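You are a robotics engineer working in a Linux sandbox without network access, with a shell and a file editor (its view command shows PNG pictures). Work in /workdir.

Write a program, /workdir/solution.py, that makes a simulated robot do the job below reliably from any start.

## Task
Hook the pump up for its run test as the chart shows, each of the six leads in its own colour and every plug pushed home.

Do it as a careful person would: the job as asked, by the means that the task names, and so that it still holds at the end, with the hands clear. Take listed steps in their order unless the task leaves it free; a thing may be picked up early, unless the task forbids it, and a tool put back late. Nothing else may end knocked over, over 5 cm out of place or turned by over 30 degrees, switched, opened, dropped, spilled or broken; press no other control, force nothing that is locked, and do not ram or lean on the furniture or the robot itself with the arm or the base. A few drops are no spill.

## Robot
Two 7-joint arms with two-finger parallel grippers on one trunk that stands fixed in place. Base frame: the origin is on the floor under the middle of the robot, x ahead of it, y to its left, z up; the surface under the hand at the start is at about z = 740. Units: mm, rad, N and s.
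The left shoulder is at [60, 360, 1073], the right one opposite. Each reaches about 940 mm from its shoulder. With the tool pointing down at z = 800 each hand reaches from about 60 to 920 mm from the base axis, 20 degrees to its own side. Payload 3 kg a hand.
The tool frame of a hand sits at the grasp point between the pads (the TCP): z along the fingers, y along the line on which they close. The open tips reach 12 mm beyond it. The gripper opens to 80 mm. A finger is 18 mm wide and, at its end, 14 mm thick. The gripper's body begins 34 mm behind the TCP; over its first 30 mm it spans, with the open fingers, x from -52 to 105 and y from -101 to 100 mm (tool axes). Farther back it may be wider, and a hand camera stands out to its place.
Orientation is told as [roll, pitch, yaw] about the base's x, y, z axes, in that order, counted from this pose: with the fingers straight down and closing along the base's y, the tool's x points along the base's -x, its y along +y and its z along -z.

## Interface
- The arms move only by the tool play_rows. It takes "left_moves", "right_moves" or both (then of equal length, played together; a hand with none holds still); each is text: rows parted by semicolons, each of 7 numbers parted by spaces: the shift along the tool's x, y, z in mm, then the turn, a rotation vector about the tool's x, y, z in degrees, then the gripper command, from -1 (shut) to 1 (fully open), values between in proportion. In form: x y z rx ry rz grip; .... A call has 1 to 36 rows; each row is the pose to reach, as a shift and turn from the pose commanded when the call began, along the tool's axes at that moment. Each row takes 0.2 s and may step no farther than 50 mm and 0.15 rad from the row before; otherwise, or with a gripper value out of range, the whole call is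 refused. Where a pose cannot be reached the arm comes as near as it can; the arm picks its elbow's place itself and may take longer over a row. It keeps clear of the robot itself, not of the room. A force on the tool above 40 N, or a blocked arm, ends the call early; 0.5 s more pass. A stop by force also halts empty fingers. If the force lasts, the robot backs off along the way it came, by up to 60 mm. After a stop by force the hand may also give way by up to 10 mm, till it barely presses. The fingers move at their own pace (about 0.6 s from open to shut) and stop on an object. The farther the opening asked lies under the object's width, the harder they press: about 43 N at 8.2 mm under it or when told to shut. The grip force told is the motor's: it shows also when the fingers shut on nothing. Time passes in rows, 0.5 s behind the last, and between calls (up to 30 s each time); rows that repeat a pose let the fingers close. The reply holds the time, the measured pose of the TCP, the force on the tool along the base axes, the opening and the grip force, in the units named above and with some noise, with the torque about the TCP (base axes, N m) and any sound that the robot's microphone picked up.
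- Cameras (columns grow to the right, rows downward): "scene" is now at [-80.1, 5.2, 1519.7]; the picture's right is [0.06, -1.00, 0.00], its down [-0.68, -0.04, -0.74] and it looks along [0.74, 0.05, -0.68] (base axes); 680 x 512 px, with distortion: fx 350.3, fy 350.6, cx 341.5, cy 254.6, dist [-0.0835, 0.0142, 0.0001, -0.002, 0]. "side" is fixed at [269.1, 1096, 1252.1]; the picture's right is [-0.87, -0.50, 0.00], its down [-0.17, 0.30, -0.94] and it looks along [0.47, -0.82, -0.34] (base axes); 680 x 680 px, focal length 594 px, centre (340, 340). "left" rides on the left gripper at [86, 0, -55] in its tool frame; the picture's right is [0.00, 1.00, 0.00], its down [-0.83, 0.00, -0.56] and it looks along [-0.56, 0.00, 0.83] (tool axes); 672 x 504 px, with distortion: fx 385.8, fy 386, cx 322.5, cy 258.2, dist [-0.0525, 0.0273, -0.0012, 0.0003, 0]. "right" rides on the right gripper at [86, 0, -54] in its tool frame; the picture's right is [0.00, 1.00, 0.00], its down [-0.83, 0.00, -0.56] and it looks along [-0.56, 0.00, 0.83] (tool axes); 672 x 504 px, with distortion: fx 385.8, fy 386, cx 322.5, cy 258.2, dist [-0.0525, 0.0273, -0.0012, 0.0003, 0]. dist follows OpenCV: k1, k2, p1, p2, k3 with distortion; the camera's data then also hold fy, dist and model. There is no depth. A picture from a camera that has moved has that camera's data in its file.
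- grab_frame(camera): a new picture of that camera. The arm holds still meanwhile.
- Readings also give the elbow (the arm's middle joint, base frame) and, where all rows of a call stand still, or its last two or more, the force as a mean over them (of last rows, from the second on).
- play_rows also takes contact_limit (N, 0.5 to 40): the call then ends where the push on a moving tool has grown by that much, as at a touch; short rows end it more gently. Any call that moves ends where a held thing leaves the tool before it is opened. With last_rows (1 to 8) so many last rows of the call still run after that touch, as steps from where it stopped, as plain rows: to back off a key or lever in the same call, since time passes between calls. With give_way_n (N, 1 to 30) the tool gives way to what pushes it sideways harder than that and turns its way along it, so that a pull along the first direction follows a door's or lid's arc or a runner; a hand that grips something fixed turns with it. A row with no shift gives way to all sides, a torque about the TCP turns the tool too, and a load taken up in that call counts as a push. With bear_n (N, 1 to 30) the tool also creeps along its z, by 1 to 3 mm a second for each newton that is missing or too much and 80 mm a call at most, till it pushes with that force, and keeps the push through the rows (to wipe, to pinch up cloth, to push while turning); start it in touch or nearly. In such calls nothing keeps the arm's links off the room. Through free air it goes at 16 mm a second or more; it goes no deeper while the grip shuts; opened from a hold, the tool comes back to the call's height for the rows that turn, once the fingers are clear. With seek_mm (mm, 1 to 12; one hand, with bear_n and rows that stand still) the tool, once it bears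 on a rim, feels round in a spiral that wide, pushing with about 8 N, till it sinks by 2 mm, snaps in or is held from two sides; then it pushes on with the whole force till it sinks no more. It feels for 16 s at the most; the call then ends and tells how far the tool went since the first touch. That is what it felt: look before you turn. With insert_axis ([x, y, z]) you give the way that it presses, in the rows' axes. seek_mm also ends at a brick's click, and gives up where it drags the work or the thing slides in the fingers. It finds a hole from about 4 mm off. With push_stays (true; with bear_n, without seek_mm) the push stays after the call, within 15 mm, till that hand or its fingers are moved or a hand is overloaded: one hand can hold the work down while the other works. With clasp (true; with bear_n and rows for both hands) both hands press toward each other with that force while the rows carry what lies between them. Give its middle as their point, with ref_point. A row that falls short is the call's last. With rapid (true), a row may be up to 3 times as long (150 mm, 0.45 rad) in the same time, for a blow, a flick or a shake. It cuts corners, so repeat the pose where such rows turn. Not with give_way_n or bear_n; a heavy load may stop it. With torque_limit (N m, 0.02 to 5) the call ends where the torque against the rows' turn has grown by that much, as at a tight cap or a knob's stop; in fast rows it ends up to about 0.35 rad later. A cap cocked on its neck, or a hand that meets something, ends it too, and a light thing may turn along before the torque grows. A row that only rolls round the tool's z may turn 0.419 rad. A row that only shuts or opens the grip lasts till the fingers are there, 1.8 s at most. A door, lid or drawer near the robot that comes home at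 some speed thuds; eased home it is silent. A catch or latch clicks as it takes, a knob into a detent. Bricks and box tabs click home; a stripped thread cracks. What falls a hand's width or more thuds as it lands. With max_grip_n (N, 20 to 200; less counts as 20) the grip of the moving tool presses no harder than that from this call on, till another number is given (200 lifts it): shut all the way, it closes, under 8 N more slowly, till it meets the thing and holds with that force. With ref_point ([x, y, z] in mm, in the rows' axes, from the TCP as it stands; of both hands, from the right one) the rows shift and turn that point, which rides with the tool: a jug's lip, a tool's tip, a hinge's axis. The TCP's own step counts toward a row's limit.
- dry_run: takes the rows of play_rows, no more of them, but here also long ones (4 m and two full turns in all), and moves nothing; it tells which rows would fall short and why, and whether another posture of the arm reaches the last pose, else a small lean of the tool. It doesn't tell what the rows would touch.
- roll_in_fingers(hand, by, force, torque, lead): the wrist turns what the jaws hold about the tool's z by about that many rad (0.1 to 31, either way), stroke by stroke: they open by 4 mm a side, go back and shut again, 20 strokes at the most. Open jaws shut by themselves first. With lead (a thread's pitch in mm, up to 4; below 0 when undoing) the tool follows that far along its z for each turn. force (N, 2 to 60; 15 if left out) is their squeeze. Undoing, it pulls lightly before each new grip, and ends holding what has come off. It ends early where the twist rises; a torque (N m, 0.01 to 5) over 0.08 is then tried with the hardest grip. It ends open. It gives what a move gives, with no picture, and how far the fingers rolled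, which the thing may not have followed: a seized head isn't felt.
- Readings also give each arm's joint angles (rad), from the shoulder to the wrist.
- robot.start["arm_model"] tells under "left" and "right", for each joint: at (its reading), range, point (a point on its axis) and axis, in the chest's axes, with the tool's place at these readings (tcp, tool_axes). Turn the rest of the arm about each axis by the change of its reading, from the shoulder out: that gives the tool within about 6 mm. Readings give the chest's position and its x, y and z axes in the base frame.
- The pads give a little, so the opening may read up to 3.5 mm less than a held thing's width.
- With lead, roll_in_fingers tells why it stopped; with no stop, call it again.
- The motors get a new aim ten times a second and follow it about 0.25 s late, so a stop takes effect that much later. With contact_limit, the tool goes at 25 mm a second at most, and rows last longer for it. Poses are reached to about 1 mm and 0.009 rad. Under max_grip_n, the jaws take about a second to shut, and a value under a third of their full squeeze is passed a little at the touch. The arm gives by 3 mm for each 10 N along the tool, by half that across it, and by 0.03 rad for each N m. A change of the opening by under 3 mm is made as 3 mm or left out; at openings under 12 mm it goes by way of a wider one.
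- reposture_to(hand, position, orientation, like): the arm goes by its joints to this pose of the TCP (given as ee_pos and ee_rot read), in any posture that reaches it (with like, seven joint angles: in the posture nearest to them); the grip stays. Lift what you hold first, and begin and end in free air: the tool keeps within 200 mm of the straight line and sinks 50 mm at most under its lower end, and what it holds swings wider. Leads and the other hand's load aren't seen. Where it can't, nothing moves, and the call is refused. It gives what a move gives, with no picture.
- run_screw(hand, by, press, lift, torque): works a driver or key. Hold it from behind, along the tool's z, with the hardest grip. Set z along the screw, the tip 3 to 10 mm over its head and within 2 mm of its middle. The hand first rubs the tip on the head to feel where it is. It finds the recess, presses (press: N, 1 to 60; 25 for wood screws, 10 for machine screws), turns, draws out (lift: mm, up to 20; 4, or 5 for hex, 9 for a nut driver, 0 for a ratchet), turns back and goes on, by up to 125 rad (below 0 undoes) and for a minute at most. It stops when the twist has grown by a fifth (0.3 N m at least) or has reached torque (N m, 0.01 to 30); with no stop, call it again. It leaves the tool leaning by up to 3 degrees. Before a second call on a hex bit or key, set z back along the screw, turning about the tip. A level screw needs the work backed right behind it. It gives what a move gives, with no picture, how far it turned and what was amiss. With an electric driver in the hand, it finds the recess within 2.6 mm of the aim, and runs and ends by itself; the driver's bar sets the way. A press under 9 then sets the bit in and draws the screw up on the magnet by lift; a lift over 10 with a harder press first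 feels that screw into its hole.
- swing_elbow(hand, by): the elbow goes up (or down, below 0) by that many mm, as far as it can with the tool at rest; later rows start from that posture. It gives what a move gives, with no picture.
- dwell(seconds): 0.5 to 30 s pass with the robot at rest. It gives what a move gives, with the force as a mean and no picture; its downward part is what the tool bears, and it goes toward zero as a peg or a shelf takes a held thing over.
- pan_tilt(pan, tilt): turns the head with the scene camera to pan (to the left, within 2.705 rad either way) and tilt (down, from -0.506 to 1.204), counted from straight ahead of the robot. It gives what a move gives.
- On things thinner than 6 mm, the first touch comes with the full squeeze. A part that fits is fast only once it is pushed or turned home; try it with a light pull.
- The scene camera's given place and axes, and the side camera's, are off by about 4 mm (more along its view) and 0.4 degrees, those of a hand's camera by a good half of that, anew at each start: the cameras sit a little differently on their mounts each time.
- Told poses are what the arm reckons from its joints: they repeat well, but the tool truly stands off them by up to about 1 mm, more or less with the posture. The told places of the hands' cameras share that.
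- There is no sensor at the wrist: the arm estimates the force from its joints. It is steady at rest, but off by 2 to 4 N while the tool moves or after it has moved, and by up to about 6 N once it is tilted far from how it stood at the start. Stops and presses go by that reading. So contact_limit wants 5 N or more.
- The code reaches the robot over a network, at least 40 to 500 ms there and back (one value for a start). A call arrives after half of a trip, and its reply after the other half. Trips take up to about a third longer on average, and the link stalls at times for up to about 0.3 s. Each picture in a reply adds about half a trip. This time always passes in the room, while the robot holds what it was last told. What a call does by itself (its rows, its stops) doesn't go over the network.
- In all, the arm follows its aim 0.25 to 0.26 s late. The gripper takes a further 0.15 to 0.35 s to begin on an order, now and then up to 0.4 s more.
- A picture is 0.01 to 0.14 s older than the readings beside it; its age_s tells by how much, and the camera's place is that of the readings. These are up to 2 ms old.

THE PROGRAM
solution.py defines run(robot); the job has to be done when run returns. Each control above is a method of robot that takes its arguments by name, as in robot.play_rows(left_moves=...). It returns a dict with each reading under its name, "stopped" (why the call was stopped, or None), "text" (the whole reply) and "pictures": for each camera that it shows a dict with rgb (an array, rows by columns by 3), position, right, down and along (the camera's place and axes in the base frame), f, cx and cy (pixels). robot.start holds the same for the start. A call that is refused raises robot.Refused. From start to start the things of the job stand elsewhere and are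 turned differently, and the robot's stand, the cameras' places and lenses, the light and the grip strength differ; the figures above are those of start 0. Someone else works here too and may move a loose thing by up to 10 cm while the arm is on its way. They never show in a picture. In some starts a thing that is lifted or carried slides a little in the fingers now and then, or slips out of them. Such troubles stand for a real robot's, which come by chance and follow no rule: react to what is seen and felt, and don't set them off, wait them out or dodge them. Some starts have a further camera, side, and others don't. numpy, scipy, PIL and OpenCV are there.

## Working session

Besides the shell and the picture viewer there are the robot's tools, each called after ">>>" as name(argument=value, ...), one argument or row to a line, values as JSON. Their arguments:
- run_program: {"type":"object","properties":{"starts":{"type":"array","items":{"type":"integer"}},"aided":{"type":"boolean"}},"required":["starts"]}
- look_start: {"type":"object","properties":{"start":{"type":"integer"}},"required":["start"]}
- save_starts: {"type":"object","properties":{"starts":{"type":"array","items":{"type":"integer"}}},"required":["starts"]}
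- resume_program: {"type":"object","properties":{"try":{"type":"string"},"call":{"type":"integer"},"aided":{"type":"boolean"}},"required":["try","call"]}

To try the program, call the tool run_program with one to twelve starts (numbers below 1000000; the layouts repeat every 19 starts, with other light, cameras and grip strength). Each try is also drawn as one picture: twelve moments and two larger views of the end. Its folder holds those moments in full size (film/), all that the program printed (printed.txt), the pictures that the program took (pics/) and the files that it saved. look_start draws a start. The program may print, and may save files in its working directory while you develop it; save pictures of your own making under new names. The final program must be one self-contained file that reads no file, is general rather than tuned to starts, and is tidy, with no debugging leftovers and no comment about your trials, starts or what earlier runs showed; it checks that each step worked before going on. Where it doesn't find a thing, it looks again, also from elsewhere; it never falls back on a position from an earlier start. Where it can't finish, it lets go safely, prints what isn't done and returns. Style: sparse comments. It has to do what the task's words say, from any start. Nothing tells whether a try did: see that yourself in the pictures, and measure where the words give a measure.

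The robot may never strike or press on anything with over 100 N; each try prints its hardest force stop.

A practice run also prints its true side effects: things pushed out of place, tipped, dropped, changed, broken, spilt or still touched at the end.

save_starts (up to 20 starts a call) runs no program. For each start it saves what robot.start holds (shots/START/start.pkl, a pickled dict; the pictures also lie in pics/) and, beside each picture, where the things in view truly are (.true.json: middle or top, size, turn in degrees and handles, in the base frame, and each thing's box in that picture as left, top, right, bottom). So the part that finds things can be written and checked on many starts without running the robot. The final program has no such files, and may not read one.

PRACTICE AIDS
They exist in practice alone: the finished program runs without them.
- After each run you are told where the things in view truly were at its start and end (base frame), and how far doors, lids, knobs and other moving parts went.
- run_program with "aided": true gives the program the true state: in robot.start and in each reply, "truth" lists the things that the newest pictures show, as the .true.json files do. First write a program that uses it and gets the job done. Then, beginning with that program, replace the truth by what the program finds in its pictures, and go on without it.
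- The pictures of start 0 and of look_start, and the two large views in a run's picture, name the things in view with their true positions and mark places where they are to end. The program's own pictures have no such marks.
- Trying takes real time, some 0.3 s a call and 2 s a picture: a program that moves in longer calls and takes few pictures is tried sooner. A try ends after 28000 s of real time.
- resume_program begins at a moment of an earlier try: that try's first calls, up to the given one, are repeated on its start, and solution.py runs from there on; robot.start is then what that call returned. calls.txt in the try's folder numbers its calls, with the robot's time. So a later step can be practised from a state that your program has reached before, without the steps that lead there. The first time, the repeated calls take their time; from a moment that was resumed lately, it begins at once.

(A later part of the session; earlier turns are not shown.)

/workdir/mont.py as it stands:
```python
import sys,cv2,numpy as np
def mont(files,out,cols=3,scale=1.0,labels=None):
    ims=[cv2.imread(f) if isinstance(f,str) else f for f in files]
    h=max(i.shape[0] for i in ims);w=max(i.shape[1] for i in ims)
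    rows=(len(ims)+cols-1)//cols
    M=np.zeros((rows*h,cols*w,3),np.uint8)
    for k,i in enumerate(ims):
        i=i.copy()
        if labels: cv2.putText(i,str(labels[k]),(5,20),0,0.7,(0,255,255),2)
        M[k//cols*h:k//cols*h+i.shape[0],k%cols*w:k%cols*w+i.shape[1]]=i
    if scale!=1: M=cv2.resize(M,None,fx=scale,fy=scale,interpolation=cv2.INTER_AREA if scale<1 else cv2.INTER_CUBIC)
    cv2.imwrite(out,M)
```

```bash
cd /workdir; cat src/g_job.py src/z_dev.py
```

```text
# ---------------------------------------------------------------- the job

MOST_STEPS, MOST_TRIES = 80, 6
TUG = 90  # mm that a plug is dragged by its lead's other end


def plugging_grips(socket):
    return TESTER_GRIPS if socket.startswith("tester") else PLUGGING_GRIPS


def way_up(grip, plug, tool):
    return [tool.moved(shift) for shift in grip.shifts_up(plug)]


def way_to_socket(lifted, socket):
    """From over a plug's place along the boxes and down to where the camera sees both plug and socket."""
    mouth, (low, high, _) = mouth_of(socket), box_of(socket)
    showing = Pose(mouth + (-100, np.copysign(57, (low + high) / 2 - mouth[1]), 22), tool_axes(0, pitch_of(lifted)))
    return [Pose(vec(min(lifted.p[0], CARRY_X), lifted.p[1], CARRY_Z), lifted.R),
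            Pose(vec(CARRY_X, showing.p[1], CARRY_Z), showing.R), showing]


class Job:
    def __init__(self, robot):
        self.arms = Arms(robot)
        _ARMS.append(self.arms)  #dev
        self.plugged = {}  # socket: whether its plug is known to be home
        self.tries = Counter()
        self.busy = None

    # ------------------------------------------------------------ looking

    def post(self, arm, x, y, pitch):
        """A pose for looking at the bench, y mm to the arm's own side of the rig's middle, or as near as it reaches."""
        y = max(y, 20 - arm.side * self.arms.frame.p[1])
        return camera_over(x, y * arm.side, 350, pitch)

    def views_from(self, poses):
        for arm in poses:
            arm.opening = 80
        for _ in range(3):
            stopped = self.arms.move({arm: [Pose(vec(*arm.aim.p[:2], max(arm.aim.p[2], 170)), arm.aim.R), pose]
                                      for arm, pose in poses.items()})
            if not stopped:
                break
            for arm, pose in poses.items():
                if f"({arm.name} hand)" in stopped:
                    note("CLEAR", arm.name, arm.pose)  #dev
                    arm.come_clear()
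                elif stopped == FELL_SHORT and not arm.is_at(pose):
                    note("UNTWIST", arm.name, arm.pose, pose)  #dev
                    arm.untwist(arm.rest)
        return [arm.look() for arm in poses]

    def set_up(self):
        arms, start = self.arms, self.arms.readings
        uncalibrated = [arm for arm in arms if not arm.calibrate(start)]
        views = [arm.look(start) for arm in arms]
        rig = find_rig(views, BENCH_Z)
        for shift in (0, 200, -200):
            if rig is None:
                views = self.views_from({arm: camera_over(420, 230 * arm.side + shift, BENCH_Z + 370, 0) for arm in arms})
                rig = find_rig(views, BENCH_Z)
        if rig is None:
            raise Setback("the sockets are nowhere to be seen")
        arms.work_in(fit_rig(views, rig, SOCKETS, vec(5, 5, 2, 0.01, 0.01, 0.5), (8, 4, 2))[0])
        views = self.views_from({arm: self.post(arm, -345, 250, 0) for arm in arms})
        for arm in uncalibrated:
            arm.calibrate()
        self.edge = find_front_edge(views) or -200
        self.posts = {arm: self.post(arm, -190, 235, -15) for arm in arms}
        self.fixtures = find_fixtures(views + self.views_from(self.posts))
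        note("frame", arms.frame, "edge", self.edge, keep("setup", views=views, fixtures=self.fixtures))  #dev

    def look_over(self):
        """Finds the loose plugs, from further poses too if some are missing."""
        views = self.views_from(self.posts)
        self.survey_from(views)
        if sum(plug.seen for plug in self.plugs) + len(self.plugged) < len(SOCKETS):
            views += self.views_from({arm: self.post(arm, -250, 420, -8) for arm in self.arms})
            self.survey_from(views)
        note("survey", keep("survey", views=views, plugged=dict(self.plugged), edge=self.edge, fixtures=self.fixtures, tries=dict(self.tries)), sum(p.seen for p in self.plugs), "loose", len(self.plugged), "in")  #dev

    def survey_from(self, views):
        survey = Survey(views, self.fixtures, self.edge, self.plugged)
        self.plugs = [plug for colour in COLOURS for plug in survey.loose_ends(colour)]
        self.room = Room(survey, [plug for plug in self.plugs if plug.seen], self.plugged, self.fixtures)
        for plug in self.room.plugs:
            plug.grip, plug.crowded = self.room.best_grip(plug, plugging_grips(plug.socket))

    def inspect(self):
        """Looks closely at the plugs in their sockets; returns the mouths and depths of those to press again."""
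        doubtful = {}
        for low, high, _ in BOXES:
            sockets = [socket for socket, y in SOCKETS.items() if low < y < high]
            for x, z, pitch in ((-128, 205, -6), (-170, 240, 0)):
                pose = camera_over(x, (low + high) / 2, z, pitch)
                way = [pose.moved((-30, 0, 60)), pose]
                arm = self.hand_for(way, pose.p[1])
                if arm:
                    self.start_with(arm, way, 80)
                    doubtful.update(self.judge(arm.look(), sockets))
                    arm.go(way[0])
                    break
        return doubtful

    def judge(self, view, sockets):
        rig, _ = fit_rig([view], ORIGIN, sockets, vec(1.5, 1.5, 1.5, 0.01, 0.01, 0.2), (5, 3, 2), self.plugged)
        note("inspect", keep("inspect", view=view, rig=rig), rig, _)  #dev
        for socket in set(sockets) & set(self.plugged):
            colour, mouth, mendings = COLOUR_OF[socket], rig.at(mouth_of(socket)), self.tries["mend", socket]
            depth, share = depth_in_socket(view, colour, mouth)
            note("  look", socket, depth, share, self.plugged[socket])  #dev
            shows = share > (0.33 if colour == "black" else 0.4)
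            if shows:
                self.plugged[socket] = depth > PROUD and (self.plugged[socket] or mendings > 0)
            if not (shows and self.plugged[socket]) and mendings < (1 if self.plugged[socket] else 5):
                yield socket, (mouth, min(depth, HOME_DEPTH) if shows else HOME_DEPTH)

    # ------------------------------------------------------------ choosing

    def hand_for(self, way, y):
        """The hand that can go this way, by preference the one on the side of y."""
        for arm in sorted(self.arms, key=lambda arm: -arm.side * self.arms.frame.at((0, y, 0))[1]):
            in_range = all(arm.side * self.arms.frame.at(pose.p)[1] > -260 for pose in way)
            if in_range and self.room.passable(arm.rows_along(way, 25, 10)) and arm.can_go(way):
                return arm
        return None

    def hand_to_plug_in(self, grip, pose, socket):
        tool = grip.on(pose)
        up = way_up(grip, pose, tool)
        way = way_to_socket(up[-1], socket)
        at_socket = Pose(mouth_of(socket) + (-30, 0, 30), way[-1].R)
        return self.hand_for([*hover_over(tool), tool, *up, *way, at_socket], (tool.p[1] + at_socket.p[1]) / 2)

    def start_with(self, arm, way, opening, later=()):
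        """Sets one hand on its way, and takes the other aside if they would come close."""
        self.busy, arm.opening = arm, opening
        idle = self.arms.other(arm)
        if min(idle.side * (idle.aim.p[1] - pose.p[1]) for pose in (*way, *later)) < 370:
            idle.go(idle.rest)
        arm.go(way[0])
        arm.go(*way[1:], step=25)

    def place_cost(self, socket, heights, places, ahead):
        """How ill these places and directions suit a plug that waits to go into this socket."""
        own_y, socket_y = (self.arms.frame.at(points)[..., 1] for points in (places, mouth_of(socket)))
        reached = [(side * socket_y > -140) & (side * own_y > np.where(side * ahead[:, 1] > 0, -20, -140))
                   for side in HANDS.values()]
        return (self.room.crowding(heights, places, ahead) + 5 * ~np.any(reached, 0)
                + 0.06 * np.maximum(self.edge + 50 - places[:, 0], 0) + 1.2 * exposure(places))

    def parking_costs(self, plug, heights, places, yaws, tug):
        here, ahead, twin = plug.pose.p, toward(yaws), plug.twin
        moved, turn = np.linalg.norm(places - here, axis=1), np.abs(wrap(yaws - heading(plug.pose.R[:, 0])))
        span, reach = np.linalg.norm((places - plug.other_end)[:, :2], axis=1), CORD_LENGTH + 20 - 50 * plug.anchored
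        drag = np.maximum(span - reach, 0)
        slack = np.maximum(min(np.linalg.norm(here - plug.other_end), reach - 10) - span, 0)
        cost = (self.place_cost(plug.socket, heights, places, ahead) + self.room.overlaying(plug, places, ahead)
                + 0.002 * moved + 0.008 * turn + 3 * ((moved < 40) & (turn < 30))
                + 1.5 * (np.sum(ahead * (places - plug.other_end), 1) < 0) + (slack / 55) ** 2)
        if tug:
            return np.where(drag > TUG / 2, cost + 0.1 * np.abs(drag - TUG), np.inf)
        if not (twin and twin.seen):
            return cost + (1 if plug.anchored else 0.05) * drag
        dragged = twin.pose.p + drag[:, None] * unit(places - plug.other_end)
        return cost + 0.006 * drag + (drag / 100) ** 2 + 2 * exposure(dragged)

    def parking_places(self, plug, heights, tug=False):
        """Poses in which the plug would lie ready to be plugged in, best first."""
        spots = grid(np.arange(self.edge + 28, CARRY_X + 3, 6), np.arange(-564, 565, 12), BODY_FLAT)
        places, yaws = np.vstack([spots, spots]), np.repeat((84, -84), len(spots))
        cost = self.parking_costs(plug, heights, places, yaws, tug)
        for _ in range(12):
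            best = np.argmin(cost)
            if np.isinf(cost[best]):
                return
            place = Pose(places[best], turned(yaws[best]))
            grips = self.room.grips_for(place, plugging_grips(plug.socket), heights, ON_A_CORD)
            note("   park", place, cost[best], len(grips))  #dev
            if grips and (tug or self.hand_to_plug_in(grips[0], place, plug.socket)):
                yield place
            cost[(np.linalg.norm(places - place.p, axis=1) < 30) & (yaws == yaws[best])] = np.inf

    def steps_for(self, plug):
        """What could be done with this plug, each with its rank: the lowest goes first."""
        tugs = 2 * self.tries["tug", plug.socket]
        if not plug.seen:
            rank = 0 if plug.hanging else 9.5 if plug.anchored else 14
            return [(rank, self.lift_out), (rank + 3 + tugs, self.tug), (rank + 5, self.haul_out)]
        twin, burden = plug.twin, self.room.survey.burden(plug)
        rank = 10 - 2 * exposure(plug.pose.p) + 1.5 * burden
        steps = []
        if plug.grip:
            course, drag = plug.foreseen()
            rank += 2 * self.room.harm(plug, course) + 0.6 * plug.crowded
            if twin:
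                rank += 2 * (exposure(twin.pose.p + drag) - exposure(twin.pose.p)) + (np.linalg.norm(drag) / 150) ** 2
                rank += not twin.seen
            steps.append((rank, self.plug_in))
        rank = 1 + plug.pose.p[0] / 100 + 0.4 * burden if plug.near_boxes else rank + (2.6 if plug.grip else 1.5)
        return steps + [(rank, self.relay), (rank + 2, self.relay_over_cords), (rank + 3 + tugs, self.tug),
                        (rank + 3.5, self.lift_out), (rank + 9, self.relay_through_cords), (rank + 12, self.haul_out)]

    def choices(self):
        steps = [(rank + 2.1 * self.tries[action.__name__, plug.socket], action, plug)
                 for plug in self.plugs for rank, action in self.steps_for(plug)]
        return sorted(steps, key=lambda step: step[0])

    # ------------------------------------------------------------ the steps: each returns False if it can't begin

    def plug_in(self, plug):
        grip, tool, mouth = plug.grip, plug.grip.on(plug.pose), mouth_of(plug.socket)
        arm = self.hand_to_plug_in(grip, plug.pose, plug.socket)
        if arm is None:
            return False
        way = way_to_socket(way_up(grip, plug.pose, tool)[-1], plug.socket)
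        note("PLUG IN", plug.colour, plug.socket, arm.name, plug.pose, grip, "crowded" * plug.crowded)  #dev
        self.start_with(arm, hover_over(tool), grip.opening, [way[-1], Pose(mouth, way[-1].R)])
        held = take(arm, plug, grip, plug.crowded)
        taken = arm.aim
        arm.go(*way_up(grip, plug.pose, taken), *way, step=CARRY_STEP)
        view = arm.look()
        rig, share = fit_rig([view], ORIGIN, [plug.socket], vec(0.01, 2, 2, 0.01, 0.01, 0.01), (8, 4, 2))
        mouth = rig.at(mouth) if share > 0.55 else mouth
        note("mouth", mouth - mouth_of(plug.socket), share, "F", arm.force)  #dev
        held = see_in_hand(arm, view, plug.colour, held, True) or (held if plug.colour == "black" else None)
        if sits_well(held) and self.insert(arm, plug.socket, held, mouth):
            return True
        arm.go(way[1], way[0], step=CARRY_STEP)
        put_down(arm, taken, grip.opening)
        raise Setback("the plug sat badly in the fingers")

    def insert(self, arm, socket, held, mouth):
        """Puts the held plug into its socket and lets go, or else backs off with it; tells which."""
        colour = COLOUR_OF[socket]
        black = colour == "black"
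        arm.go(lined_up(held, mouth, -45).moved((0, 0, 18)), lined_up(held, mouth, -12).moved((0, 0, 12)), step=12)
        for attempt, (dy, dz) in enumerate(((0, 0), (0, 0), (0, -1.8), (0, 1.8), (1.8, 0), (-1.8, 0))):
            aim = mouth + (0, dy, dz)
            arm.go(lined_up(held, aim, -8).moved((0, 0, SOCKET_RADIUS * black)), step=20)
            seen = see_in_hand(arm, arm.look(), colour, held, attempt > 0 or arm.gap < 11.4)
            held = seen if sits_well(seen) else held
            allowed = depth_allowed(held, socket)
            if allowed < 6 or (attempt and held is not seen and not black):
                break
            arm.go(lined_up(held, aim, -3), step=20)
            push = Push(arm, held, aim)
            note("tip", arm.pose.then(held).at((PIN_TIP, 0, 0)) - aim, "allowed", allowed, "pitch", pitch_of(arm.pose))  #dev
            if push.start(min(allowed, 10.5)):
                self.plugged[socket] = False
                self.plugged[socket] = push.finish() if allowed > HOME_DEPTH else self.arms.snapped
                depth = min(push.depth, HOME_DEPTH - 2)
                push.let_go()
                if not self.plugged[socket]:
                    self.press(arm, socket, aim, depth)
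                back_away(arm)
                note("DONE", socket, self.plugged.get(socket))  #dev
                return True
            arm.go(lined_up(held, aim, -6), step=20)
        arm.go(arm.aim.moved((-20, 0, 20)), step=12)
        return False

    def press(self, arm, socket, mouth, depth):
        push = grip_in_socket(arm, mouth, depth)
        if push is None:
            del self.plugged[socket]
            return
        self.plugged[socket] |= push.finish()
        push.let_go()

    def replug(self, arm, socket, mouth, depth):
        """For a plug that stands proud though it was pressed: a cord may be caught behind its shoulder."""
        push = grip_in_socket(arm, mouth, depth)
        del self.plugged[socket]
        if push:
            pull_and_shed(arm)
            if not self.insert(arm, socket, push.held, mouth):
                raise Setback("the plug didn't go back in")

    def mend(self, socket, mouth, depth):
        way = [Pose(mouth + offset, tool_axes(0, 38)) for offset in ((-75, 0, 110), (depth - 45, 0, 28))]
        self.tries["mend", socket] += 1
        arm = self.hand_for(way, mouth[1])
        if arm:
            note("PRESS", socket, depth, self.tries["mend", socket])  #dev
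            self.start_with(arm, way, SIDE_OPENING)
            if self.tries["mend", socket] % 2 == 0 and depth < PROUD:
                self.replug(arm, socket, mouth, depth)
            else:
                self.press(arm, socket, mouth, depth)
                back_away(arm)

    def carrying_grips(self, plug, allowed):
        """One grip of each kind and direction that has room and is in reach; after each try another comes first."""
        grips = {}
        for kind in TOP_GRIPS, SKEW_GRIPS, END_GRIPS, CORD_GRIPS * (allowed == CLEAR):
            heights = self.room.heights(plug, plug.colour if kind == CORD_GRIPS else None)
            fitting = self.room.grips_for(plug.pose, kind, heights, allowed)
            for grip in sorted(fitting, key=lambda grip: abs(wrap(heading(plug.pose.R[:, 0]) + square(grip).turn))):
                grips.setdefault((type(grip), square(grip).turn), grip)
        tools = {grip: grip.on(plug.pose) for grip in grips.values()}
        grips = [grip for grip, tool in tools.items() if self.hand_for([*hover_over(tool), tool], tool.p[1])]
        tried = sum(count for (name, socket), count in self.tries.items() if "relay" in name and socket == plug.socket)
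        first = max(tried - 1, 0) % max(len(grips), 1)
        return grips[first:] + grips[:first]

    def relay(self, plug, allowed=CLEAR, tug=False):
        """Carries a plug that can't be plugged in from where it lies to where it can."""
        grips, heights = self.carrying_grips(plug, allowed), self.room.heights(plug, plug.colour)
        for place in self.parking_places(plug, heights, tug) if grips else ():
            for grip in grips:
                tool, target = grip.on(plug.pose), square(grip).on(place)
                carry = [*way_up(grip, plug.pose, tool), target.moved((0, 0, 65))]
                fits = self.room.grips_for(place, [square(grip)], heights, ON_A_CORD)
                arm = fits and self.hand_for([*hover_over(tool), tool, *carry, target], tool.p[1])
                if arm:
                    note("RELAY", "tug" * tug, plug.colour, arm.name, plug.pose, "to", place, grip)  #dev
                    self.start_with(arm, hover_over(tool), grip.opening, [target])
                    take(arm, plug, grip, allowed > CLEAR and isinstance(grip, SideGrip))
                    arm.go(*way_up(grip, plug.pose, arm.aim), carry[-1], step=CARRY_STEP)
                    if not holds(arm, grip):
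                        raise Setback("the plug slipped out")
                    put_down(arm, target, grip.opening)
                    return True
        return False

    def relay_over_cords(self, plug):
        return self.relay(plug, ON_A_CORD)

    def relay_through_cords(self, plug):
        return self.relay(plug, THROUGH_CORDS)

    def tug(self, plug):
        """Drags a plug that no grip fits out of its place by the other end of its lead."""
        return bool(plug.twin and plug.twin.seen and not plug.hanging) and self.relay(plug.twin, tug=True)

    def haul_out(self, plug):
        return self.lift_out(plug, CORD_LENGTH)

    def lift_out(self, plug, within=110):
        """Lifts a plug that is hidden, hemmed in or off the bench by its cord, and lays it down in the open."""
        pinches = list(islice(self.room.pinches(plug, within), 8))
        places = list(islice(self.parking_places(plug, self.room.heights(plug, plug.colour)), 4)) if pinches else []
        for along, tool in pinches:
            for place in places:
                way = way_by_cord(plug, along, tool, place)
                arm = self.hand_for([*hover_over(tool), tool, *way], tool.p[1])
                if arm:
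                    note("LIFT", plug.colour, arm.name, "pinch", tool, along, "of", len(plug.course), "+", plug.unseen_cord, "to", place, "via", *way[1:])  #dev
                    self.start_with(arm, hover_over(tool), CordGrip.opening, way)
                    take_cord(arm, plug.colour, tool)
                    if arm.move(*way, step=15, contact_limit=14):
                        raise Setback("the cord didn't follow")
                    arm.set_fingers(CordGrip.opening)
                    arm.go(arm.aim.moved((0, 0, 90)), step=25)
                    return True
        return False

    # ------------------------------------------------------------ the whole

    def let_go(self):
        """Lowers what the busy hand may hold, opens it and lifts it clear."""
        arm = self.busy
        if arm is None:
            return
        arm.aim = arm.pose
        if arm.opening == 0:
            in_socket = arm.pose.p[0] > -42 and 30 < arm.pose.p[2] < 62 and arm.gap < 15
            if arm.gap > 1 and arm.pose.p[2] > 30 and not in_socket:
                over = vec(np.clip(arm.aim.p[0], self.edge + 60, CARRY_X), *arm.aim.p[1:])
                arm.move(Pose(over, arm.aim.R), Pose(vec(*over[:2], 34), arm.aim.R), step=15, contact_limit=14)
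                arm.move(arm.aim.moved((0, 0, -16)), step=2, contact_limit=5)
            arm.set_fingers(max(arm.gap + 9, SIDE_OPENING))
        arm.come_clear()

    def step(self):
        """Does the next thing that needs doing; tells whether there was one."""
        self.look_over()
        for _, action, plug in self.choices():
            key = action.__name__, plug.socket
            if self.tries[key] < MOST_TRIES:
                self.tries[key] += 1
                if action(plug):
                    return True
                self.tries[key] -= 1
        doubtful = self.inspect()
        for socket, (mouth, depth) in doubtful.items():
            self.mend(socket, mouth, depth)
        return bool(doubtful)

    def work(self):
        self.set_up()
        for _ in range(MOST_STEPS):
            try:
                if not self.step():
                    break
            except (Setback, self.arms.robot.Refused) as setback:
                print("Trying anew:", setback)
                note("SETBACK", setback)  #dev
                self.let_go()
            self.busy = None
        for arm in self.arms:
            arm.opening = 80
        self.arms.move({arm: [post] for arm, post in self.posts.items()})


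def run(robot):
    robot = Spy(robot)  #dev
    job = Job(robot)
    try:
        job.work()
    except (Setback, robot.Refused) as setback:
        print("Stopped:", setback)
    undone = [f"{COLOUR_OF[socket]} plug in {socket}" for socket in SOCKETS if not job.plugged.get(socket)]
    print("Not done: " + ", ".join(undone) if undone else "All six leads are plugged home.")


import pickle, time, os
_T0 = time.time(); _N = [0]; _ARMS = []
def _vd(v):
    d = dict(v.__dict__); d['features'] = {}; d['rgb'] = d['rgb'].astype(np.uint8); d['tool'] = tuple(d['tool']); return d
def _plain(x):
    if isinstance(x, View): return ('View', _vd(x))
    if isinstance(x, Pose): return ('Pose', tuple(x))
    if isinstance(x, (list, tuple)): return [_plain(y) for y in x]
    if isinstance(x, dict): return {k: _plain(y) for k, y in x.items()}
    return x
def keep(tag, **things):
    _N[0] += 1
    pickle.dump(_plain(things), open(f'{_N[0]:03d}_{tag}.pkl', 'wb'))
    return _N[0]
def ypr(R):
    r = Rotation.from_matrix(R).as_euler('xyz', degrees=True); return np.array([r[2], -r[1], r[0]]).round(1)
def _fmt(x):
    if isinstance(x, Pose): return f'{x.p.round(1).tolist()}{ypr(x.R).tolist()}'
    if isinstance(x, np.ndarray): return str(x.round(1).tolist())
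    if isinstance(x, (float, np.floating)): return f'{x:.2f}'
    return str(x)
_LOG = open('log.txt', 'a', buffering=1)
_CALLS = [0]
def note(*things):
    t = _ARMS[0].readings['time_s'] if _ARMS else 0
    _LOG.write(f'[{t:.0f}s c{_CALLS[0]}] ' + ' '.join(map(_fmt, things)) + '\n')
class Spy:
    def __init__(s, robot): s.robot, s.start, s.Refused, s.truth = robot, robot.start, robot.Refused, None
    def __getattr__(s, name):
        def call(**kw):
            r = getattr(s.robot, name)(**kw); _CALLS[0] += 1
            if r.get('stopped') and 'as much as was asked' not in r['stopped']: note('   STOP', r['stopped'][:200])
            for l in r['text'].split('\n'):
                if l.startswith('heard') and 'snap' not in l: note('  ', l[:80])
            if name == 'dry_run' and 'would fall short' in r['text']: note('   dry:', ' | '.join(l[:150] for l in r['text'].split('\n') if 'fall short' in l))
            if r.get('truth'): s.truth = r['truth']
            return r
        return call
def truth_near(arms, colour, p):
    T = [x for x in (arms.robot.truth or []) if x['name'] == colour + ' test plug']
    if not T: return ''
    x = min(T, key=lambda x: np.linalg.norm(arms.frame.local(x['centre']) - p))
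    return f"TRUTH {arms.frame.local(x['centre']).round(1).tolist()} yaw {x['yaw']} tilt {x['tilt']} {x.get('foot_top_z')}"
```

```bash
cd /workdir; cat src/b_fit.py; cat ed.py lg.sh fn.sh build.sh
```

```text
# ---------------------------------------------------------------- pictures and model fitting

def sample(image, uv):
    uv = np.asarray(uv, np.float32)
    return cv2.remap(image, uv[..., 0], uv[..., 1], cv2.INTER_LINEAR, borderMode=cv2.BORDER_REPLICATE)


def disc(diameter):
    return cv2.getStructuringElement(cv2.MORPH_ELLIPSE, (diameter, diameter))


def cuboid(x, y, z):
    return np.array([(a, b, c) for a in x for b in y for c in z], float)


def finger_parts(gap):
    """The convex parts of both fingers, as corner points in tool axes."""
    parts = []
    for side in (1, -1):
        tip = cuboid((-PAD_HALF, PAD_HALF), (0, FINGER_THICK), (PAD_TOP, PAD_TIP))
        shank = np.vstack([cuboid((-10, 10), (PAD_THICK, 16), (PAD_TOP,)), cuboid((-11, 11), (17, 27), (-25,))])
        root = cuboid((-11, 11), (11, 27), (-37, -25))
        parts += [(part + (0, gap / 2, 0)) * (1, side, 1) for part in (tip, shank, root)]
    return parts


class View:
    """A hand camera's picture, with the tool pose and finger gap at which it was taken."""

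    def __init__(self, picture, frame, tool, gap, mount_error):
        self.rgb = picture["rgb"].astype(np.float32)
        self.size = vec(*self.rgb.shape[1::-1])
        self.axes = np.array([picture["right"], picture["down"], picture["along"]], float) @ frame.R
        self.eye = frame.local(picture["position"]) + tool.R @ mount_error
        self.focal = vec(picture["f"], picture.get("fy", picture["f"]))
        self.centre = vec(picture["cx"], picture["cy"])
        self.dist = np.asarray(picture.get("dist", np.zeros(5)), float)
        self.tool, self.gap = tool, gap
        self.features = {}

    def project(self, points):
        c = (np.asarray(points, float) - self.eye) @ self.axes.T
        depth = np.maximum(c[..., 2], 1.0)
        x, y = np.clip(c[..., 0] / depth, -1.6, 1.6), np.clip(c[..., 1] / depth, -1.6, 1.6)
        k1, k2, p1, p2, k3 = self.dist
        r = x * x + y * y
        s = 1 + r * (k1 + r * (k2 + r * k3))
        bent = [x * s + 2 * p1 * x * y + p2 * (r + 2 * x * x), y * s + p1 * (r + 2 * y * y) + 2 * p2 * x * y]
        return np.stack(bent, -1) * self.focal + self.centre

    def on_level(self, uv, z):
        K = np.array([[self.focal[0], 0, self.centre[0]], [0, self.focal[1], self.centre[1]], [0, 0, 1]])
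        x, y = cv2.undistortPoints(np.array([[uv]], float), K, self.dist).ravel()
        ray = vec(x, y, 1) @ self.axes
        return self.eye + ray * (z - self.eye[2]) / min(ray[2], -1e-3)

    def shows(self, uv, border=3):
        return np.all((uv > border) & (uv < self.size - 1 - border), axis=-1)

    def fingers(self):
        return [self.project(self.tool.at(part)) for part in finger_parts(self.gap)]

    def feature(self, name):
        """A picture that is high where things have this colour."""
        if name.startswith("not "):
            return 0.5 * self.feature("black") - 0.7 * self.feature(name[4:])
        if name not in self.features:
            r, g, b = cv2.split(cv2.GaussianBlur(self.rgb, (0, 0), 0.6) / (self.rgb.mean() + 10))
            self.features[name] = {
                "red": lambda: r - np.maximum(g, b),
                "blue": lambda: (b - np.maximum(r, g)) * 1.5,
                "green": lambda: (g - np.maximum(r, b)) * 2,
                "yellow": lambda: np.minimum(r, 1.3 * g) - b,
                "white": lambda: np.minimum(np.minimum(r, g), b),
                "black": lambda: -np.maximum(np.maximum(r, g), b) * 1.6,
            }[name]().astype(np.float32)
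        return self.features[name]


# Short straight edges in a model's frame, each with a point on its inner side and the colour there.
Edges = namedtuple("Edges", "start end inner colour")


def edges_along(corners, inner, colour, piece=4.0, measured_on=None):
    lengths = np.linalg.norm(np.diff(corners if measured_on is None else measured_on, axis=0), axis=1)
    points = [corners[0]]
    for a, b, length in zip(corners, corners[1:], lengths):
        points += list(np.linspace(a, b, 1 + max(1, round(length / piece)))[1:])
    points = np.array(points)
    n = len(points) - 1
    return Edges(points[:-1], points[1:], np.tile(inner, (n, 1)), np.full(n, colour, object))


def joined(groups):
    return Edges(*(np.concatenate(parts) for parts in zip(*groups)))


def silhouette(view, pose, corners, colour, piece):
    uv = view.project(pose.at(corners)).astype(np.float32)
    kept = cv2.approxPolyDP(cv2.convexHull(uv), 0.4, True)[:, 0]
    order = [np.abs(uv - point).sum(1).argmin() for point in (*kept, kept[0])]
    return edges_along(corners[order], corners.mean(0), colour, piece, view.project(pose.at(corners[order])))


def unhidden(view, pose, edges, covers=(), margin=1.5):
    """The edges that lie in the picture, clear of the fingers and of these convex picture regions."""
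    points = pose.at((edges.start + edges.end) / 2)
    uv = view.project(points)

    def clear_of(regions):
        hulls = [cv2.convexHull(region.astype(np.float32)) for region in regions]
        return np.array([all(cv2.pointPolygonTest(h, p, True) < -margin for h in hulls) for p in uv.tolist()], bool)

    before_fingers = view.tool.local(points)[:, 0] > PAD_HALF - 2.5
    keep = view.shows(uv) & clear_of(covers) & (before_fingers | clear_of(view.fingers()))
    return Edges(*(part[keep] for part in edges))


def measure_edges(view, pose, edges, reach):
    """Where the picture has each edge: its place, its outward normal and its strength."""
    a, b, inner = (view.project(pose.at(part)) for part in edges[:3])
    middle = view.project(pose.at((edges.start + edges.end) / 2))
    normal = unit((b - a)[:, ::-1] * (1, -1))
    normal *= np.where(np.sum(normal * (middle - inner), 1) < 0, -1, 1)[:, None]
    offsets = np.arange(-reach - 1.5, reach + 1.6, 0.5)
    profile = np.zeros((len(a), len(offsets)))
    for colour in set(edges.colour):
        chosen = edges.colour == colour
        for t in (-0.3, -0.1, 0.1, 0.3):
            uv = (middle + t * (b - a))[chosen, None] + offsets[:, None] * normal[chosen, None]
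            profile[chosen] += sample(view.feature(colour), uv) / 4
    drop, offsets = profile[:, :-4] - profile[:, 4:], offsets[2:-2]
    rows = np.arange(len(a))
    best = 1 + np.argmax((drop * (1 - 0.3 * (offsets / reach) ** 2))[:, 1:-1], 1)
    before, peak, after = (drop[rows, best + k] for k in (-1, 0, 1))
    fine = np.clip((before - after) / np.minimum(2 * (before - 2 * peak + after), -1e-6), -1, 1)
    strength = np.where((peak >= 0.9 * before) & (peak >= 0.9 * after), np.clip((peak - 0.03) / 0.15, 0, 1), 0)
    return middle + (offsets[best] + 0.5 * fine)[:, None] * normal, normal, strength


def align(views, outline, pose, spread, reaches):
    """Fits a model's pose to the pictures' edges; returns it and the share of edges that agree.

    outline(view, pose) gives the visible edges; spread is how far (mm, degrees) the pose may be off.
    """
    spread = np.append(spread[:3], np.radians(spread[3:]))
    start, step, share = pose, np.zeros(6), 0.0
    for reach in reaches:
        pose, found = start.nudged(step), []
        for view in views:
            edges = outline(view, pose)
            if len(edges.start):
                found.append((view, (edges.start + edges.end) / 2, *measure_edges(view, pose, edges, reach)))
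        if not found:
            return pose, 0.0

        def misses(trial):
            moved = start.nudged(trial)
            return np.concatenate([np.sum((v.project(moved.at(m)) - uv) * n, 1) for v, m, uv, n, _ in found])

        strength = np.concatenate([f[4] for f in found])
        miss = misses(step)
        J = np.stack([(misses(step + 0.01 * e) - miss) / 0.01 for e in np.diag(spread)], 1)
        for scale in (reach, reach / 2, max(reach / 4, 0.6), max(reach / 5, 0.6)):
            weight = strength / (1 + (miss / scale) ** 2) ** 2 / 0.6 ** 2
            change = np.linalg.solve(J.T @ (J * weight[:, None]) + np.eye(6), -J.T @ (weight * miss) - step / spread)
            step = step + change * spread
            miss = misses(step)
        share = float(np.mean((strength > 0.2) & (np.abs(miss) < 1.3)))
    return start.nudged(step), share


def pad_outline(view, pose):
    """The borders between each dark pad and its light finger."""
    groups = []
    for side in (1, -1):
        y, inner = view.gap / 2 + PAD_THICK, vec(PAD_HALF - 3, view.gap / 2 + 3, PAD_TOP + 1) * (1, side, 1)
        for ends in (((PAD_HALF, y, PAD_TOP + 2), (PAD_HALF, y, PAD_TIP - 3)),
                     ((PAD_HALF - 2, y - PAD_STEP, PAD_TOP), (3 - PAD_HALF, y - PAD_STEP, PAD_TOP))):
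            groups.append(edges_along(np.array(ends) * (1, side, 1), inner, "black", 2.0))
    return joined(groups)


def ring(x, radius, count=12):
    angle = np.arange(count) * 2 * np.pi / count
    return np.stack([np.full(count, float(x)), radius * np.cos(angle), radius * np.sin(angle)], 1)


def mouth_of(socket):
    return vec(0, SOCKETS[socket], SOCKET_Z)


def box_of(socket):
    return next(box for box in BOXES if box[0] < SOCKETS[socket] < box[1])


def socket_edges(socket, upper_only):
    corners = ring(0, SOCKET_RADIUS / np.cos(np.pi / 16), 16) + mouth_of(socket)
    return edges_along(corners[1:8] if upper_only else np.vstack([corners, corners[:1]]), mouth_of(socket), "black")


def socket_spots(view, z):
    """Places at height z where the picture shows a dark disc of a socket's size."""
    dark = -np.log(cv2.GaussianBlur(view.rgb, (0, 0), 0.6).max(2) + 15)
    mask = (cv2.morphologyEx(dark, cv2.MORPH_TOPHAT, disc(41)) > 0.47).astype(np.uint8)
    spots = []
    for contour in cv2.findContours(mask, cv2.RETR_LIST, cv2.CHAIN_APPROX_NONE)[0]:
        area = cv2.contourArea(contour)
        if area < 30 or area < 0.85 * cv2.contourArea(cv2.convexHull(contour)):
            continue
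        spot = view.on_level(contour.mean((0, 1)), z)
        expected = cv2.contourArea(view.project(spot + ring(0, SOCKET_RADIUS)).astype(np.float32))
        if 0.6 * expected < area < 1.6 * expected:
            spots.append(spot)
    return spots


def find_rig(views, bench_z):
    """The rig's pose from the pattern of its sockets, or None."""
    spots = np.array([s for view in views for s in socket_spots(view, bench_z + SOCKET_Z)]).reshape(-1, 3)
    row = vec(*SOCKETS.values())
    best, rig = 6.5, None
    for a in spots:
        for b in spots:
            if np.linalg.norm(a - b) < 100 or abs(wrap(heading(a - b) - 90)) > 35:
                continue
            axes = turned(heading(a - b) - 90)
            local = (spots - a) @ axes
            for y in row:
                miss = np.hypot(local[:, :1], local[:, 1:2] + y - row).min(0)
                score = np.sum(np.maximum(1 - (miss / 11) ** 2, 0))
                if score > best:
                    best, rig = score, Pose(a - axes @ vec(0, y, SOCKET_Z), axes)
    return rig


def fit_rig(views, rig, sockets, spread, reaches, plugged=()):
    edges = joined([socket_edges(socket, socket in plugged) for socket in sockets])
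    return align(views, lambda view, pose: unhidden(view, pose, edges, margin=3), rig, spread, reaches)


def plug_body():
    return np.vstack([ring(-BODY_HALF, BODY_RADIUS - CHAMFER, 6), ring(CHAMFER - BODY_HALF, BODY_RADIUS, 6),
                      ring(BODY_HALF - CHAMFER / 2, BODY_RADIUS, 6), ring(BODY_HALF, BODY_RADIUS - CHAMFER / 2, 6)])


def rod(start, end, radius):
    return np.vstack([ring(start, radius), ring(end, radius)])


def plug_outline(colour):
    """Makes the outline function of a plug: body, boot and pin, each where the others leave it in sight."""
    body, boot = plug_body(), rod(BOOT_END, -BODY_HALF, BOOT_RADIUS)
    pin = np.vstack([rod(BODY_HALF, PIN_TIP - 1.5, PIN_RADIUS), ring(PIN_TIP, 0.7)])
    cord = rod(BOOT_END - 4, BOOT_END, CORD_RADIUS)

    def outline(view, pose):
        on_body, on_boot, on_pin, on_cord = (view.project(pose.at(part)) for part in (body, boot, pin, cord))
        from_behind = pose.local(view.eye)[0] < -BODY_HALF
        parts = (
            (body, colour, [on_boot, on_cord] if from_behind else [on_pin]),
            (boot, "black" if colour == "black" else "not " + colour,
             [on_cord] if from_behind and colour != "black" else [on_cord, on_body]),
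            (pin, "yellow", [on_body]),
        )
        return joined([unhidden(view, pose, silhouette(view, pose, part, paint, 5.0), covers)
                       for part, paint, covers in parts])

    return outline


def fit_black_from_behind(view, pose):
    """A black plug's sides may gleam, so its rear face gives its place and the outline beyond that its tilt."""
    rear = ring(CHAMFER - BODY_HALF, BODY_RADIUS, 6)

    def rear_outline(view, pose):
        return unhidden(view, pose, silhouette(view, pose, rear, "black", 5.0))

    def evidence(trial):
        edges = silhouette(view, trial, plug_body(), "black", 3.0)
        edges = unhidden(view, trial, edges, [view.project(trial.at(rear))])
        return np.sum(measure_edges(view, trial, edges, 1)[2] - 0.4) if len(edges.start) else 0

    pose, share = align([view], rear_outline, pose, vec(0.5, 0.5, 1.5, 4, 0.01, 0.01), (9, 5, 2, 2))
    tilts = np.arange(-14, 21)
    trials = [pose.swung(pose.at(rear.mean(0)), -np.radians(tilt) * view.tool.R[:, 1]) for tilt in tilts]
    scores = ndimage.gaussian_filter1d([evidence(trial) for trial in trials] - 0.25 * np.abs(tilts), 0.8)
    return (trials[np.argmax(scores)] if share > 0.3 else pose), share


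def best_fit(view, colour, guesses, spread, reaches):
    """The best of the plug fits that begin at these poses; the first is preferred."""
    fits = [align([view], plug_outline(colour), guess, spread, reaches) for guess in guesses]
    return max(fits, key=lambda fit: fit[1] + 0.04 * (fit is fits[0]))


def sub(f,a,b,n=1):
    s=open(f).read(); assert s.count(a)>=1,(f,a); assert n!=1 or s.count(a)==1,(f,a,s.count(a)); open(f,'w').write(s.replace(a,b))
def between(f,start,end,new):
    s=open(f).read(); a=s.index(start); b=s.index(end,a); open(f,'w').write(s[:a]+new+s[b:])
A,B,C,D,E,F,G=('src/'+n+'.py' for n in 'a_base b_fit c_arm d_bench e_grips f_hands g_job'.split())
#!/bin/sh
# lg.sh RUN  -> main events
grep -E "RELAY|PLUG IN|LIFT|DONE|SETBACK|STOP|PRESS|UNTWIST|CLEAR|heard" runs/$1/log.txt | sed -E 's/, -?0\.0, -?0\.0\]/]/g; s/, 6\.0\]/]/g; s/(EndGrip|SideGrip)\(/(/; s/(turn|pitch|offset|back)=//g; s/np.float64//g; s/ \(the readings.*//; s/; the commanded.*//' | cut -c1-${2:-150}
f () 
{ 
    awk -v a=$2 -v b=$3 '{t=substr($1,2)+0} t>=a&&t<=b' runs/$1/log.txt | grep -v -E "park|seen|survey" | sed -E 's/, -?0\.0, -?0\.0\]/]/g; s/(turn|pitch|offset|back)=//g' | cut -c1-${4:-170}
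}
#!/bin/sh
# build.sh dev [extra.py] | final
cd /workdir
if [ "$1" = final ]; then
  cat src/[a-y]_*.py | grep -v '#dev$' > solution.py
else
  cat src/[a-y]_*.py src/z_dev.py $2 > solution.py
fi
python3 -m py_compile solution.py
```

```bash
cd /workdir; cat x8.py; ls runs | tail -12; cat runs/022*/log.txt | cut -c1-200 | tail -30; cat t_black.py; cat dev.py
```

```text
def run(robot):
    robot = Spy(robot)
    arms = Arms(robot); _ARMS.append(arms)
    arms.work_in(Pose(vec(784.1, 0.2, 740.3), np.eye(3)))
    L, R = arms.both
    print('chest', robot.start['chest position'], robot.start['chest axes'])
    print({k: v for k, v in robot.start['arm_model']['right'].items()} if 'arm_model' in robot.start else 'no model')
    def test(tag):
        print(tag, 'L', L.reading('joint angles'), L.reading('elbow'), 'R', R.reading('joint angles'), R.reading('elbow'))
        for y in (-250, -330, -400, -440, -500):
            out = []
            for yaw in (-55, -70, -86, -100, -115):
                tool = SideGrip(0, 29, 8).on(Pose(vec(-182, y, 6), turned(yaw)))
                out.append(R.can_go([*hover_over(tool), tool]))
            print(y, out)
    test('now')
    post = R.aim
    R.go(R.rest); test('rest')
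    R.easy_joints = [0.264, 0.007, 0.072, 2.047, 0.0, 1.087, 0.335]
    R.untwist(R.rest); test('untwisted')
    R.go(post); test('post again')
018_start9
019_start2
020_start2
021_start1
021_start10
021_start12
021_start13
021_start14
021_start2
021_start4
021_start5
022_start2
[299s c1]    dry: right hand would fall short: row 4, 5 (row 4: joint 1, 7 at its end (1 is at the shoulder); short by 88.0 mm and 0.017 rad; another posture of the arm
[299s c2]    dry: right hand would fall short: row 3, 4, 5 (row 3: joint 1, 7 at its end (1 is at the shoulder); short by 7.0 mm and 0.07 rad; another posture of the ar
[299s c3]    dry: right hand would fall short: row 3, 4, 5 (row 3: joint 1, 7 at its end (1 is at the shoulder); short by 17.0 mm and 0.244 rad; another posture of the 
[299s c4]    dry: right hand would fall short: row 4, 5, 6 (row 4: joint 1, 7 at its end (1 is at the shoulder); short by 26.0 mm and 0.419 rad; another posture of the 
[299s c5]    dry: right hand would fall short: row 4, 5, 6 (row 4: joint 1, 7 at its end (1 is at the shoulder); short by 34.0 mm and 0.611 rad; another posture of the 
[299s c7]    dry: right hand would fall short: row 4, 5 (row 4: joint 1, 7 at its end (1 is at the shoulder); short by 107.0 mm and 0.017 rad; another posture of the ar
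[299s c8]    dry: right hand would fall short: row 3, 4, 5 (row 3: joint 1, 7 at its end (1 is at the shoulder); short by 12.0 mm and 0.14 rad; another posture of the a
[299s c9]    dry: right hand would fall short: row 4, 5, 6 (row 4: joint 1, 7 at its end (1 is at the shoulder); short by 23.0 mm and 0.314 rad; another posture of the 
[299s c10]    dry: right hand would fall short: row 4, 5, 6 (row 4: joint 1, 7 at its end (1 is at the shoulder); short by 34.0 mm and 0.506 rad; another posture of the 
[299s c12]    dry: right hand would fall short: row 4, 5 (row 4: joint 1, 3, 7 at its end (1 is at the shoulder); short by 69.0 mm and 0.017 rad; another posture of the 
[299s c13]    dry: right hand would fall short: row 3, 4, 5 (row 3: joint 1, 7 at its end (1 is at the shoulder); short by 5.0 mm and 0.052 rad; another posture of the a
[299s c14]    dry: right hand would fall short: row 4, 5, 6 (row 4: joint 1, 7 at its end (1 is at the shoulder); short by 20.0 mm and 0.192 rad; another posture of the 
[299s c15]    dry: right hand would fall short: row 4, 5, 6 (row 4: joint 1, 7 at its end (1 is at the shoulder); short by 34.0 mm and 0.401 rad; another posture of the 
[299s c18]    dry: right hand would fall short: row 4, 5 (row 4: joint 1, 3, 7 at its end (1 is at the shoulder); short by 114.0 mm and 0.017 rad; another posture of the
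[299s c19]    dry: right hand would fall short: row 4, 5, 6 (row 4: joint 1, 3, 7 at its end (1 is at the shoulder); short by 15.0 mm and 0.14 rad; another posture of th
[299s c20]    dry: right hand would fall short: row 4, 5, 6 (row 4: joint 1, 3, 7 at its end (1 is at the shoulder); short by 35.0 mm and 0.349 rad; another posture of t
[299s c23]    dry: right hand would fall short: row 4, 5 (row 4: joint 3, 7 at its end (1 is at the shoulder); short by 79.0 mm and 0.017 rad; another posture of the arm
[299s c24]    dry: right hand would fall short: row 4, 5, 6 (row 4: joint 3, 7 at its end (1 is at the shoulder); short by 9.0 mm and 0.07 rad; another posture of the ar
[299s c25]    dry: right hand would fall short: row 4, 5, 6 (row 4: joint 3, 7 at its end (1 is at the shoulder); short by 34.0 mm and 0.262 rad; another posture of the 
import re,sys,glob
for r in sys.argv[1:]:
  for f in sorted(glob.glob(f'runs/{r}_start*/log.txt')):
    L=open(f).read().split('\n')
    for i,l in enumerate(L):
        if 'PLUG IN black' in l:
            seg=[]
            for m in L[i+1:]:
                if 'survey' in m: break
                seg.append(m)
            h=[re.search(r'held (\d+) \[[^\]]*\]\[[^,]*, ([-\d.]+)[^\]]*\] ([\d.]+)',m) for m in seg if ' held ' in m]
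            h=[x.groups() for x in h if x]
            if not h: continue
            p=[re.search(r'-> ([-\d.]+)',m).group(1) for m in seg if ' push 10' in m]
            if len(p)==1 and float(p[0])>6 and min(float(x[2]) for x in h)>.55: continue
            print(f.split('/')[1],' '.join(f'{a}:{b}/{c}' for a,b,c in h[:3]),'|',' '.join(p),'ok' if any('DONE' in m for m in seg) else 'FAIL')
import glob,pickle,json,sys
exec(''.join(open(f).read() for f in sorted(glob.glob('/workdir/src/[a-y]_*.py'))))
from mont import mont
def note(*a): pass
def keep(*a,**k): return 0
_ARMS=[]
def mkview(d):
    v=View.__new__(View); v.__dict__.update(d); v.rgb=d['rgb'].astype(np.float32); v.tool=Pose(*d['tool']); v.features={}; return v
def load(f):
    d=pickle.load(open(f,'rb'))
    if 'views' in d: d['views']=[mkview(x) for x in d['views']]
    if 'rig' in d: d['rig']=Pose(*d['rig'])
    return d
def bgr(a): return np.ascontiguousarray(np.clip(a,0,255).astype(np.uint8)[...,::-1])
def upright(a): return np.ascontiguousarray(a[::-1,::-1])
def reframe(v,rig):
    v.eye=rig.local(v.eye); v.axes=v.axes@rig.R; v.tool=rig.inverse().then(v.tool); return v
PAL={'red':(0,0,255),'blue':(255,80,0),'green':(0,200,0),'yellow':(0,230,230),'white':(255,255,255),'black':(0,0,0)}
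def draw_survey(sv,plugs=(),extra=None):
    im=np.full((*MAP_SHAPE,3),120.)
    im[~sv.seen]=(90,60,90)
    for c,s in sv.scores.items(): im=im*(1-s[...,None])+s[...,None]*np.array(PAL[c])
    im=im.astype(np.uint8)
    def px(p): return tuple(int(round(v)) for v in (p[:2]-MAP_FROM)[::-1])
    for p in plugs:
        cv2.polylines(im,[np.array([px(q) for q in p.pose.at([(-16,10,0),(16,10,0),(34,0,0),(16,-10,0),(-16,-10,0)])])],True,(255,0,255))
    if extra: extra(im,px)
    return upright(im)
class FakeRobot:
    def __init__(s,start): s.start=start
def start_views(i):
    st=pickle.load(open(f'/workdir/shots/{i}/start.pkl','rb')); arms=Arms(FakeRobot(st))
    for a in arms: a.calibrate(st)
    vs=[a.look(st) for a in arms]; rig=find_rig(vs,740); rig,_=fit_rig(vs,rig,SOCKETS,vec(5,5,1,.01,.01,.5),(8,4,2))
    return [reframe(v,rig) for v in vs],rig
def overlay(v,items,zoom=4,size=(110,90),centre=None,gain=1.0):
    "items: list of (pose,outline)"
    c=v.project(items[0][0].p if centre is None else centre)
    im=cv2.resize(bgr(cv2.getRectSubPix(v.rgb,size,(float(c[0]),float(c[1])))*gain),None,fx=zoom,fy=zoom,interpolation=cv2.INTER_CUBIC)
    o=(np.array(size)*zoom-1)/2
    for k,(pose,outline) in enumerate(items):
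        e=outline(v,pose)
        for m in v.project(pose.at((e.start+e.end)/2)):
            cv2.circle(im,tuple(int(round(t)) for t in (m-c)*zoom+o),1,((255,0,255),(255,255,0),(0,255,255))[k%3],-1)
    return upright(im)
def ypr(R):
    r=Rotation.from_matrix(R).as_euler('xyz',degrees=True); return np.array([r[2],-r[1],r[0]]).round(1)
def unplain(x):
    if isinstance(x,tuple) and x[0]=='View': return mkview(x[1])
    if isinstance(x,tuple) and x[0]=='Pose': return Pose(*x[1])
    if isinstance(x,list): return [unplain(y) for y in x]
    if isinstance(x,dict): return {k:unplain(y) for k,y in x.items()}
    return x
def kept(run,n):
    return unplain(pickle.load(open(glob.glob(f'/workdir/runs/{run}/{n:03d}_*.pkl')[0],'rb')))
```

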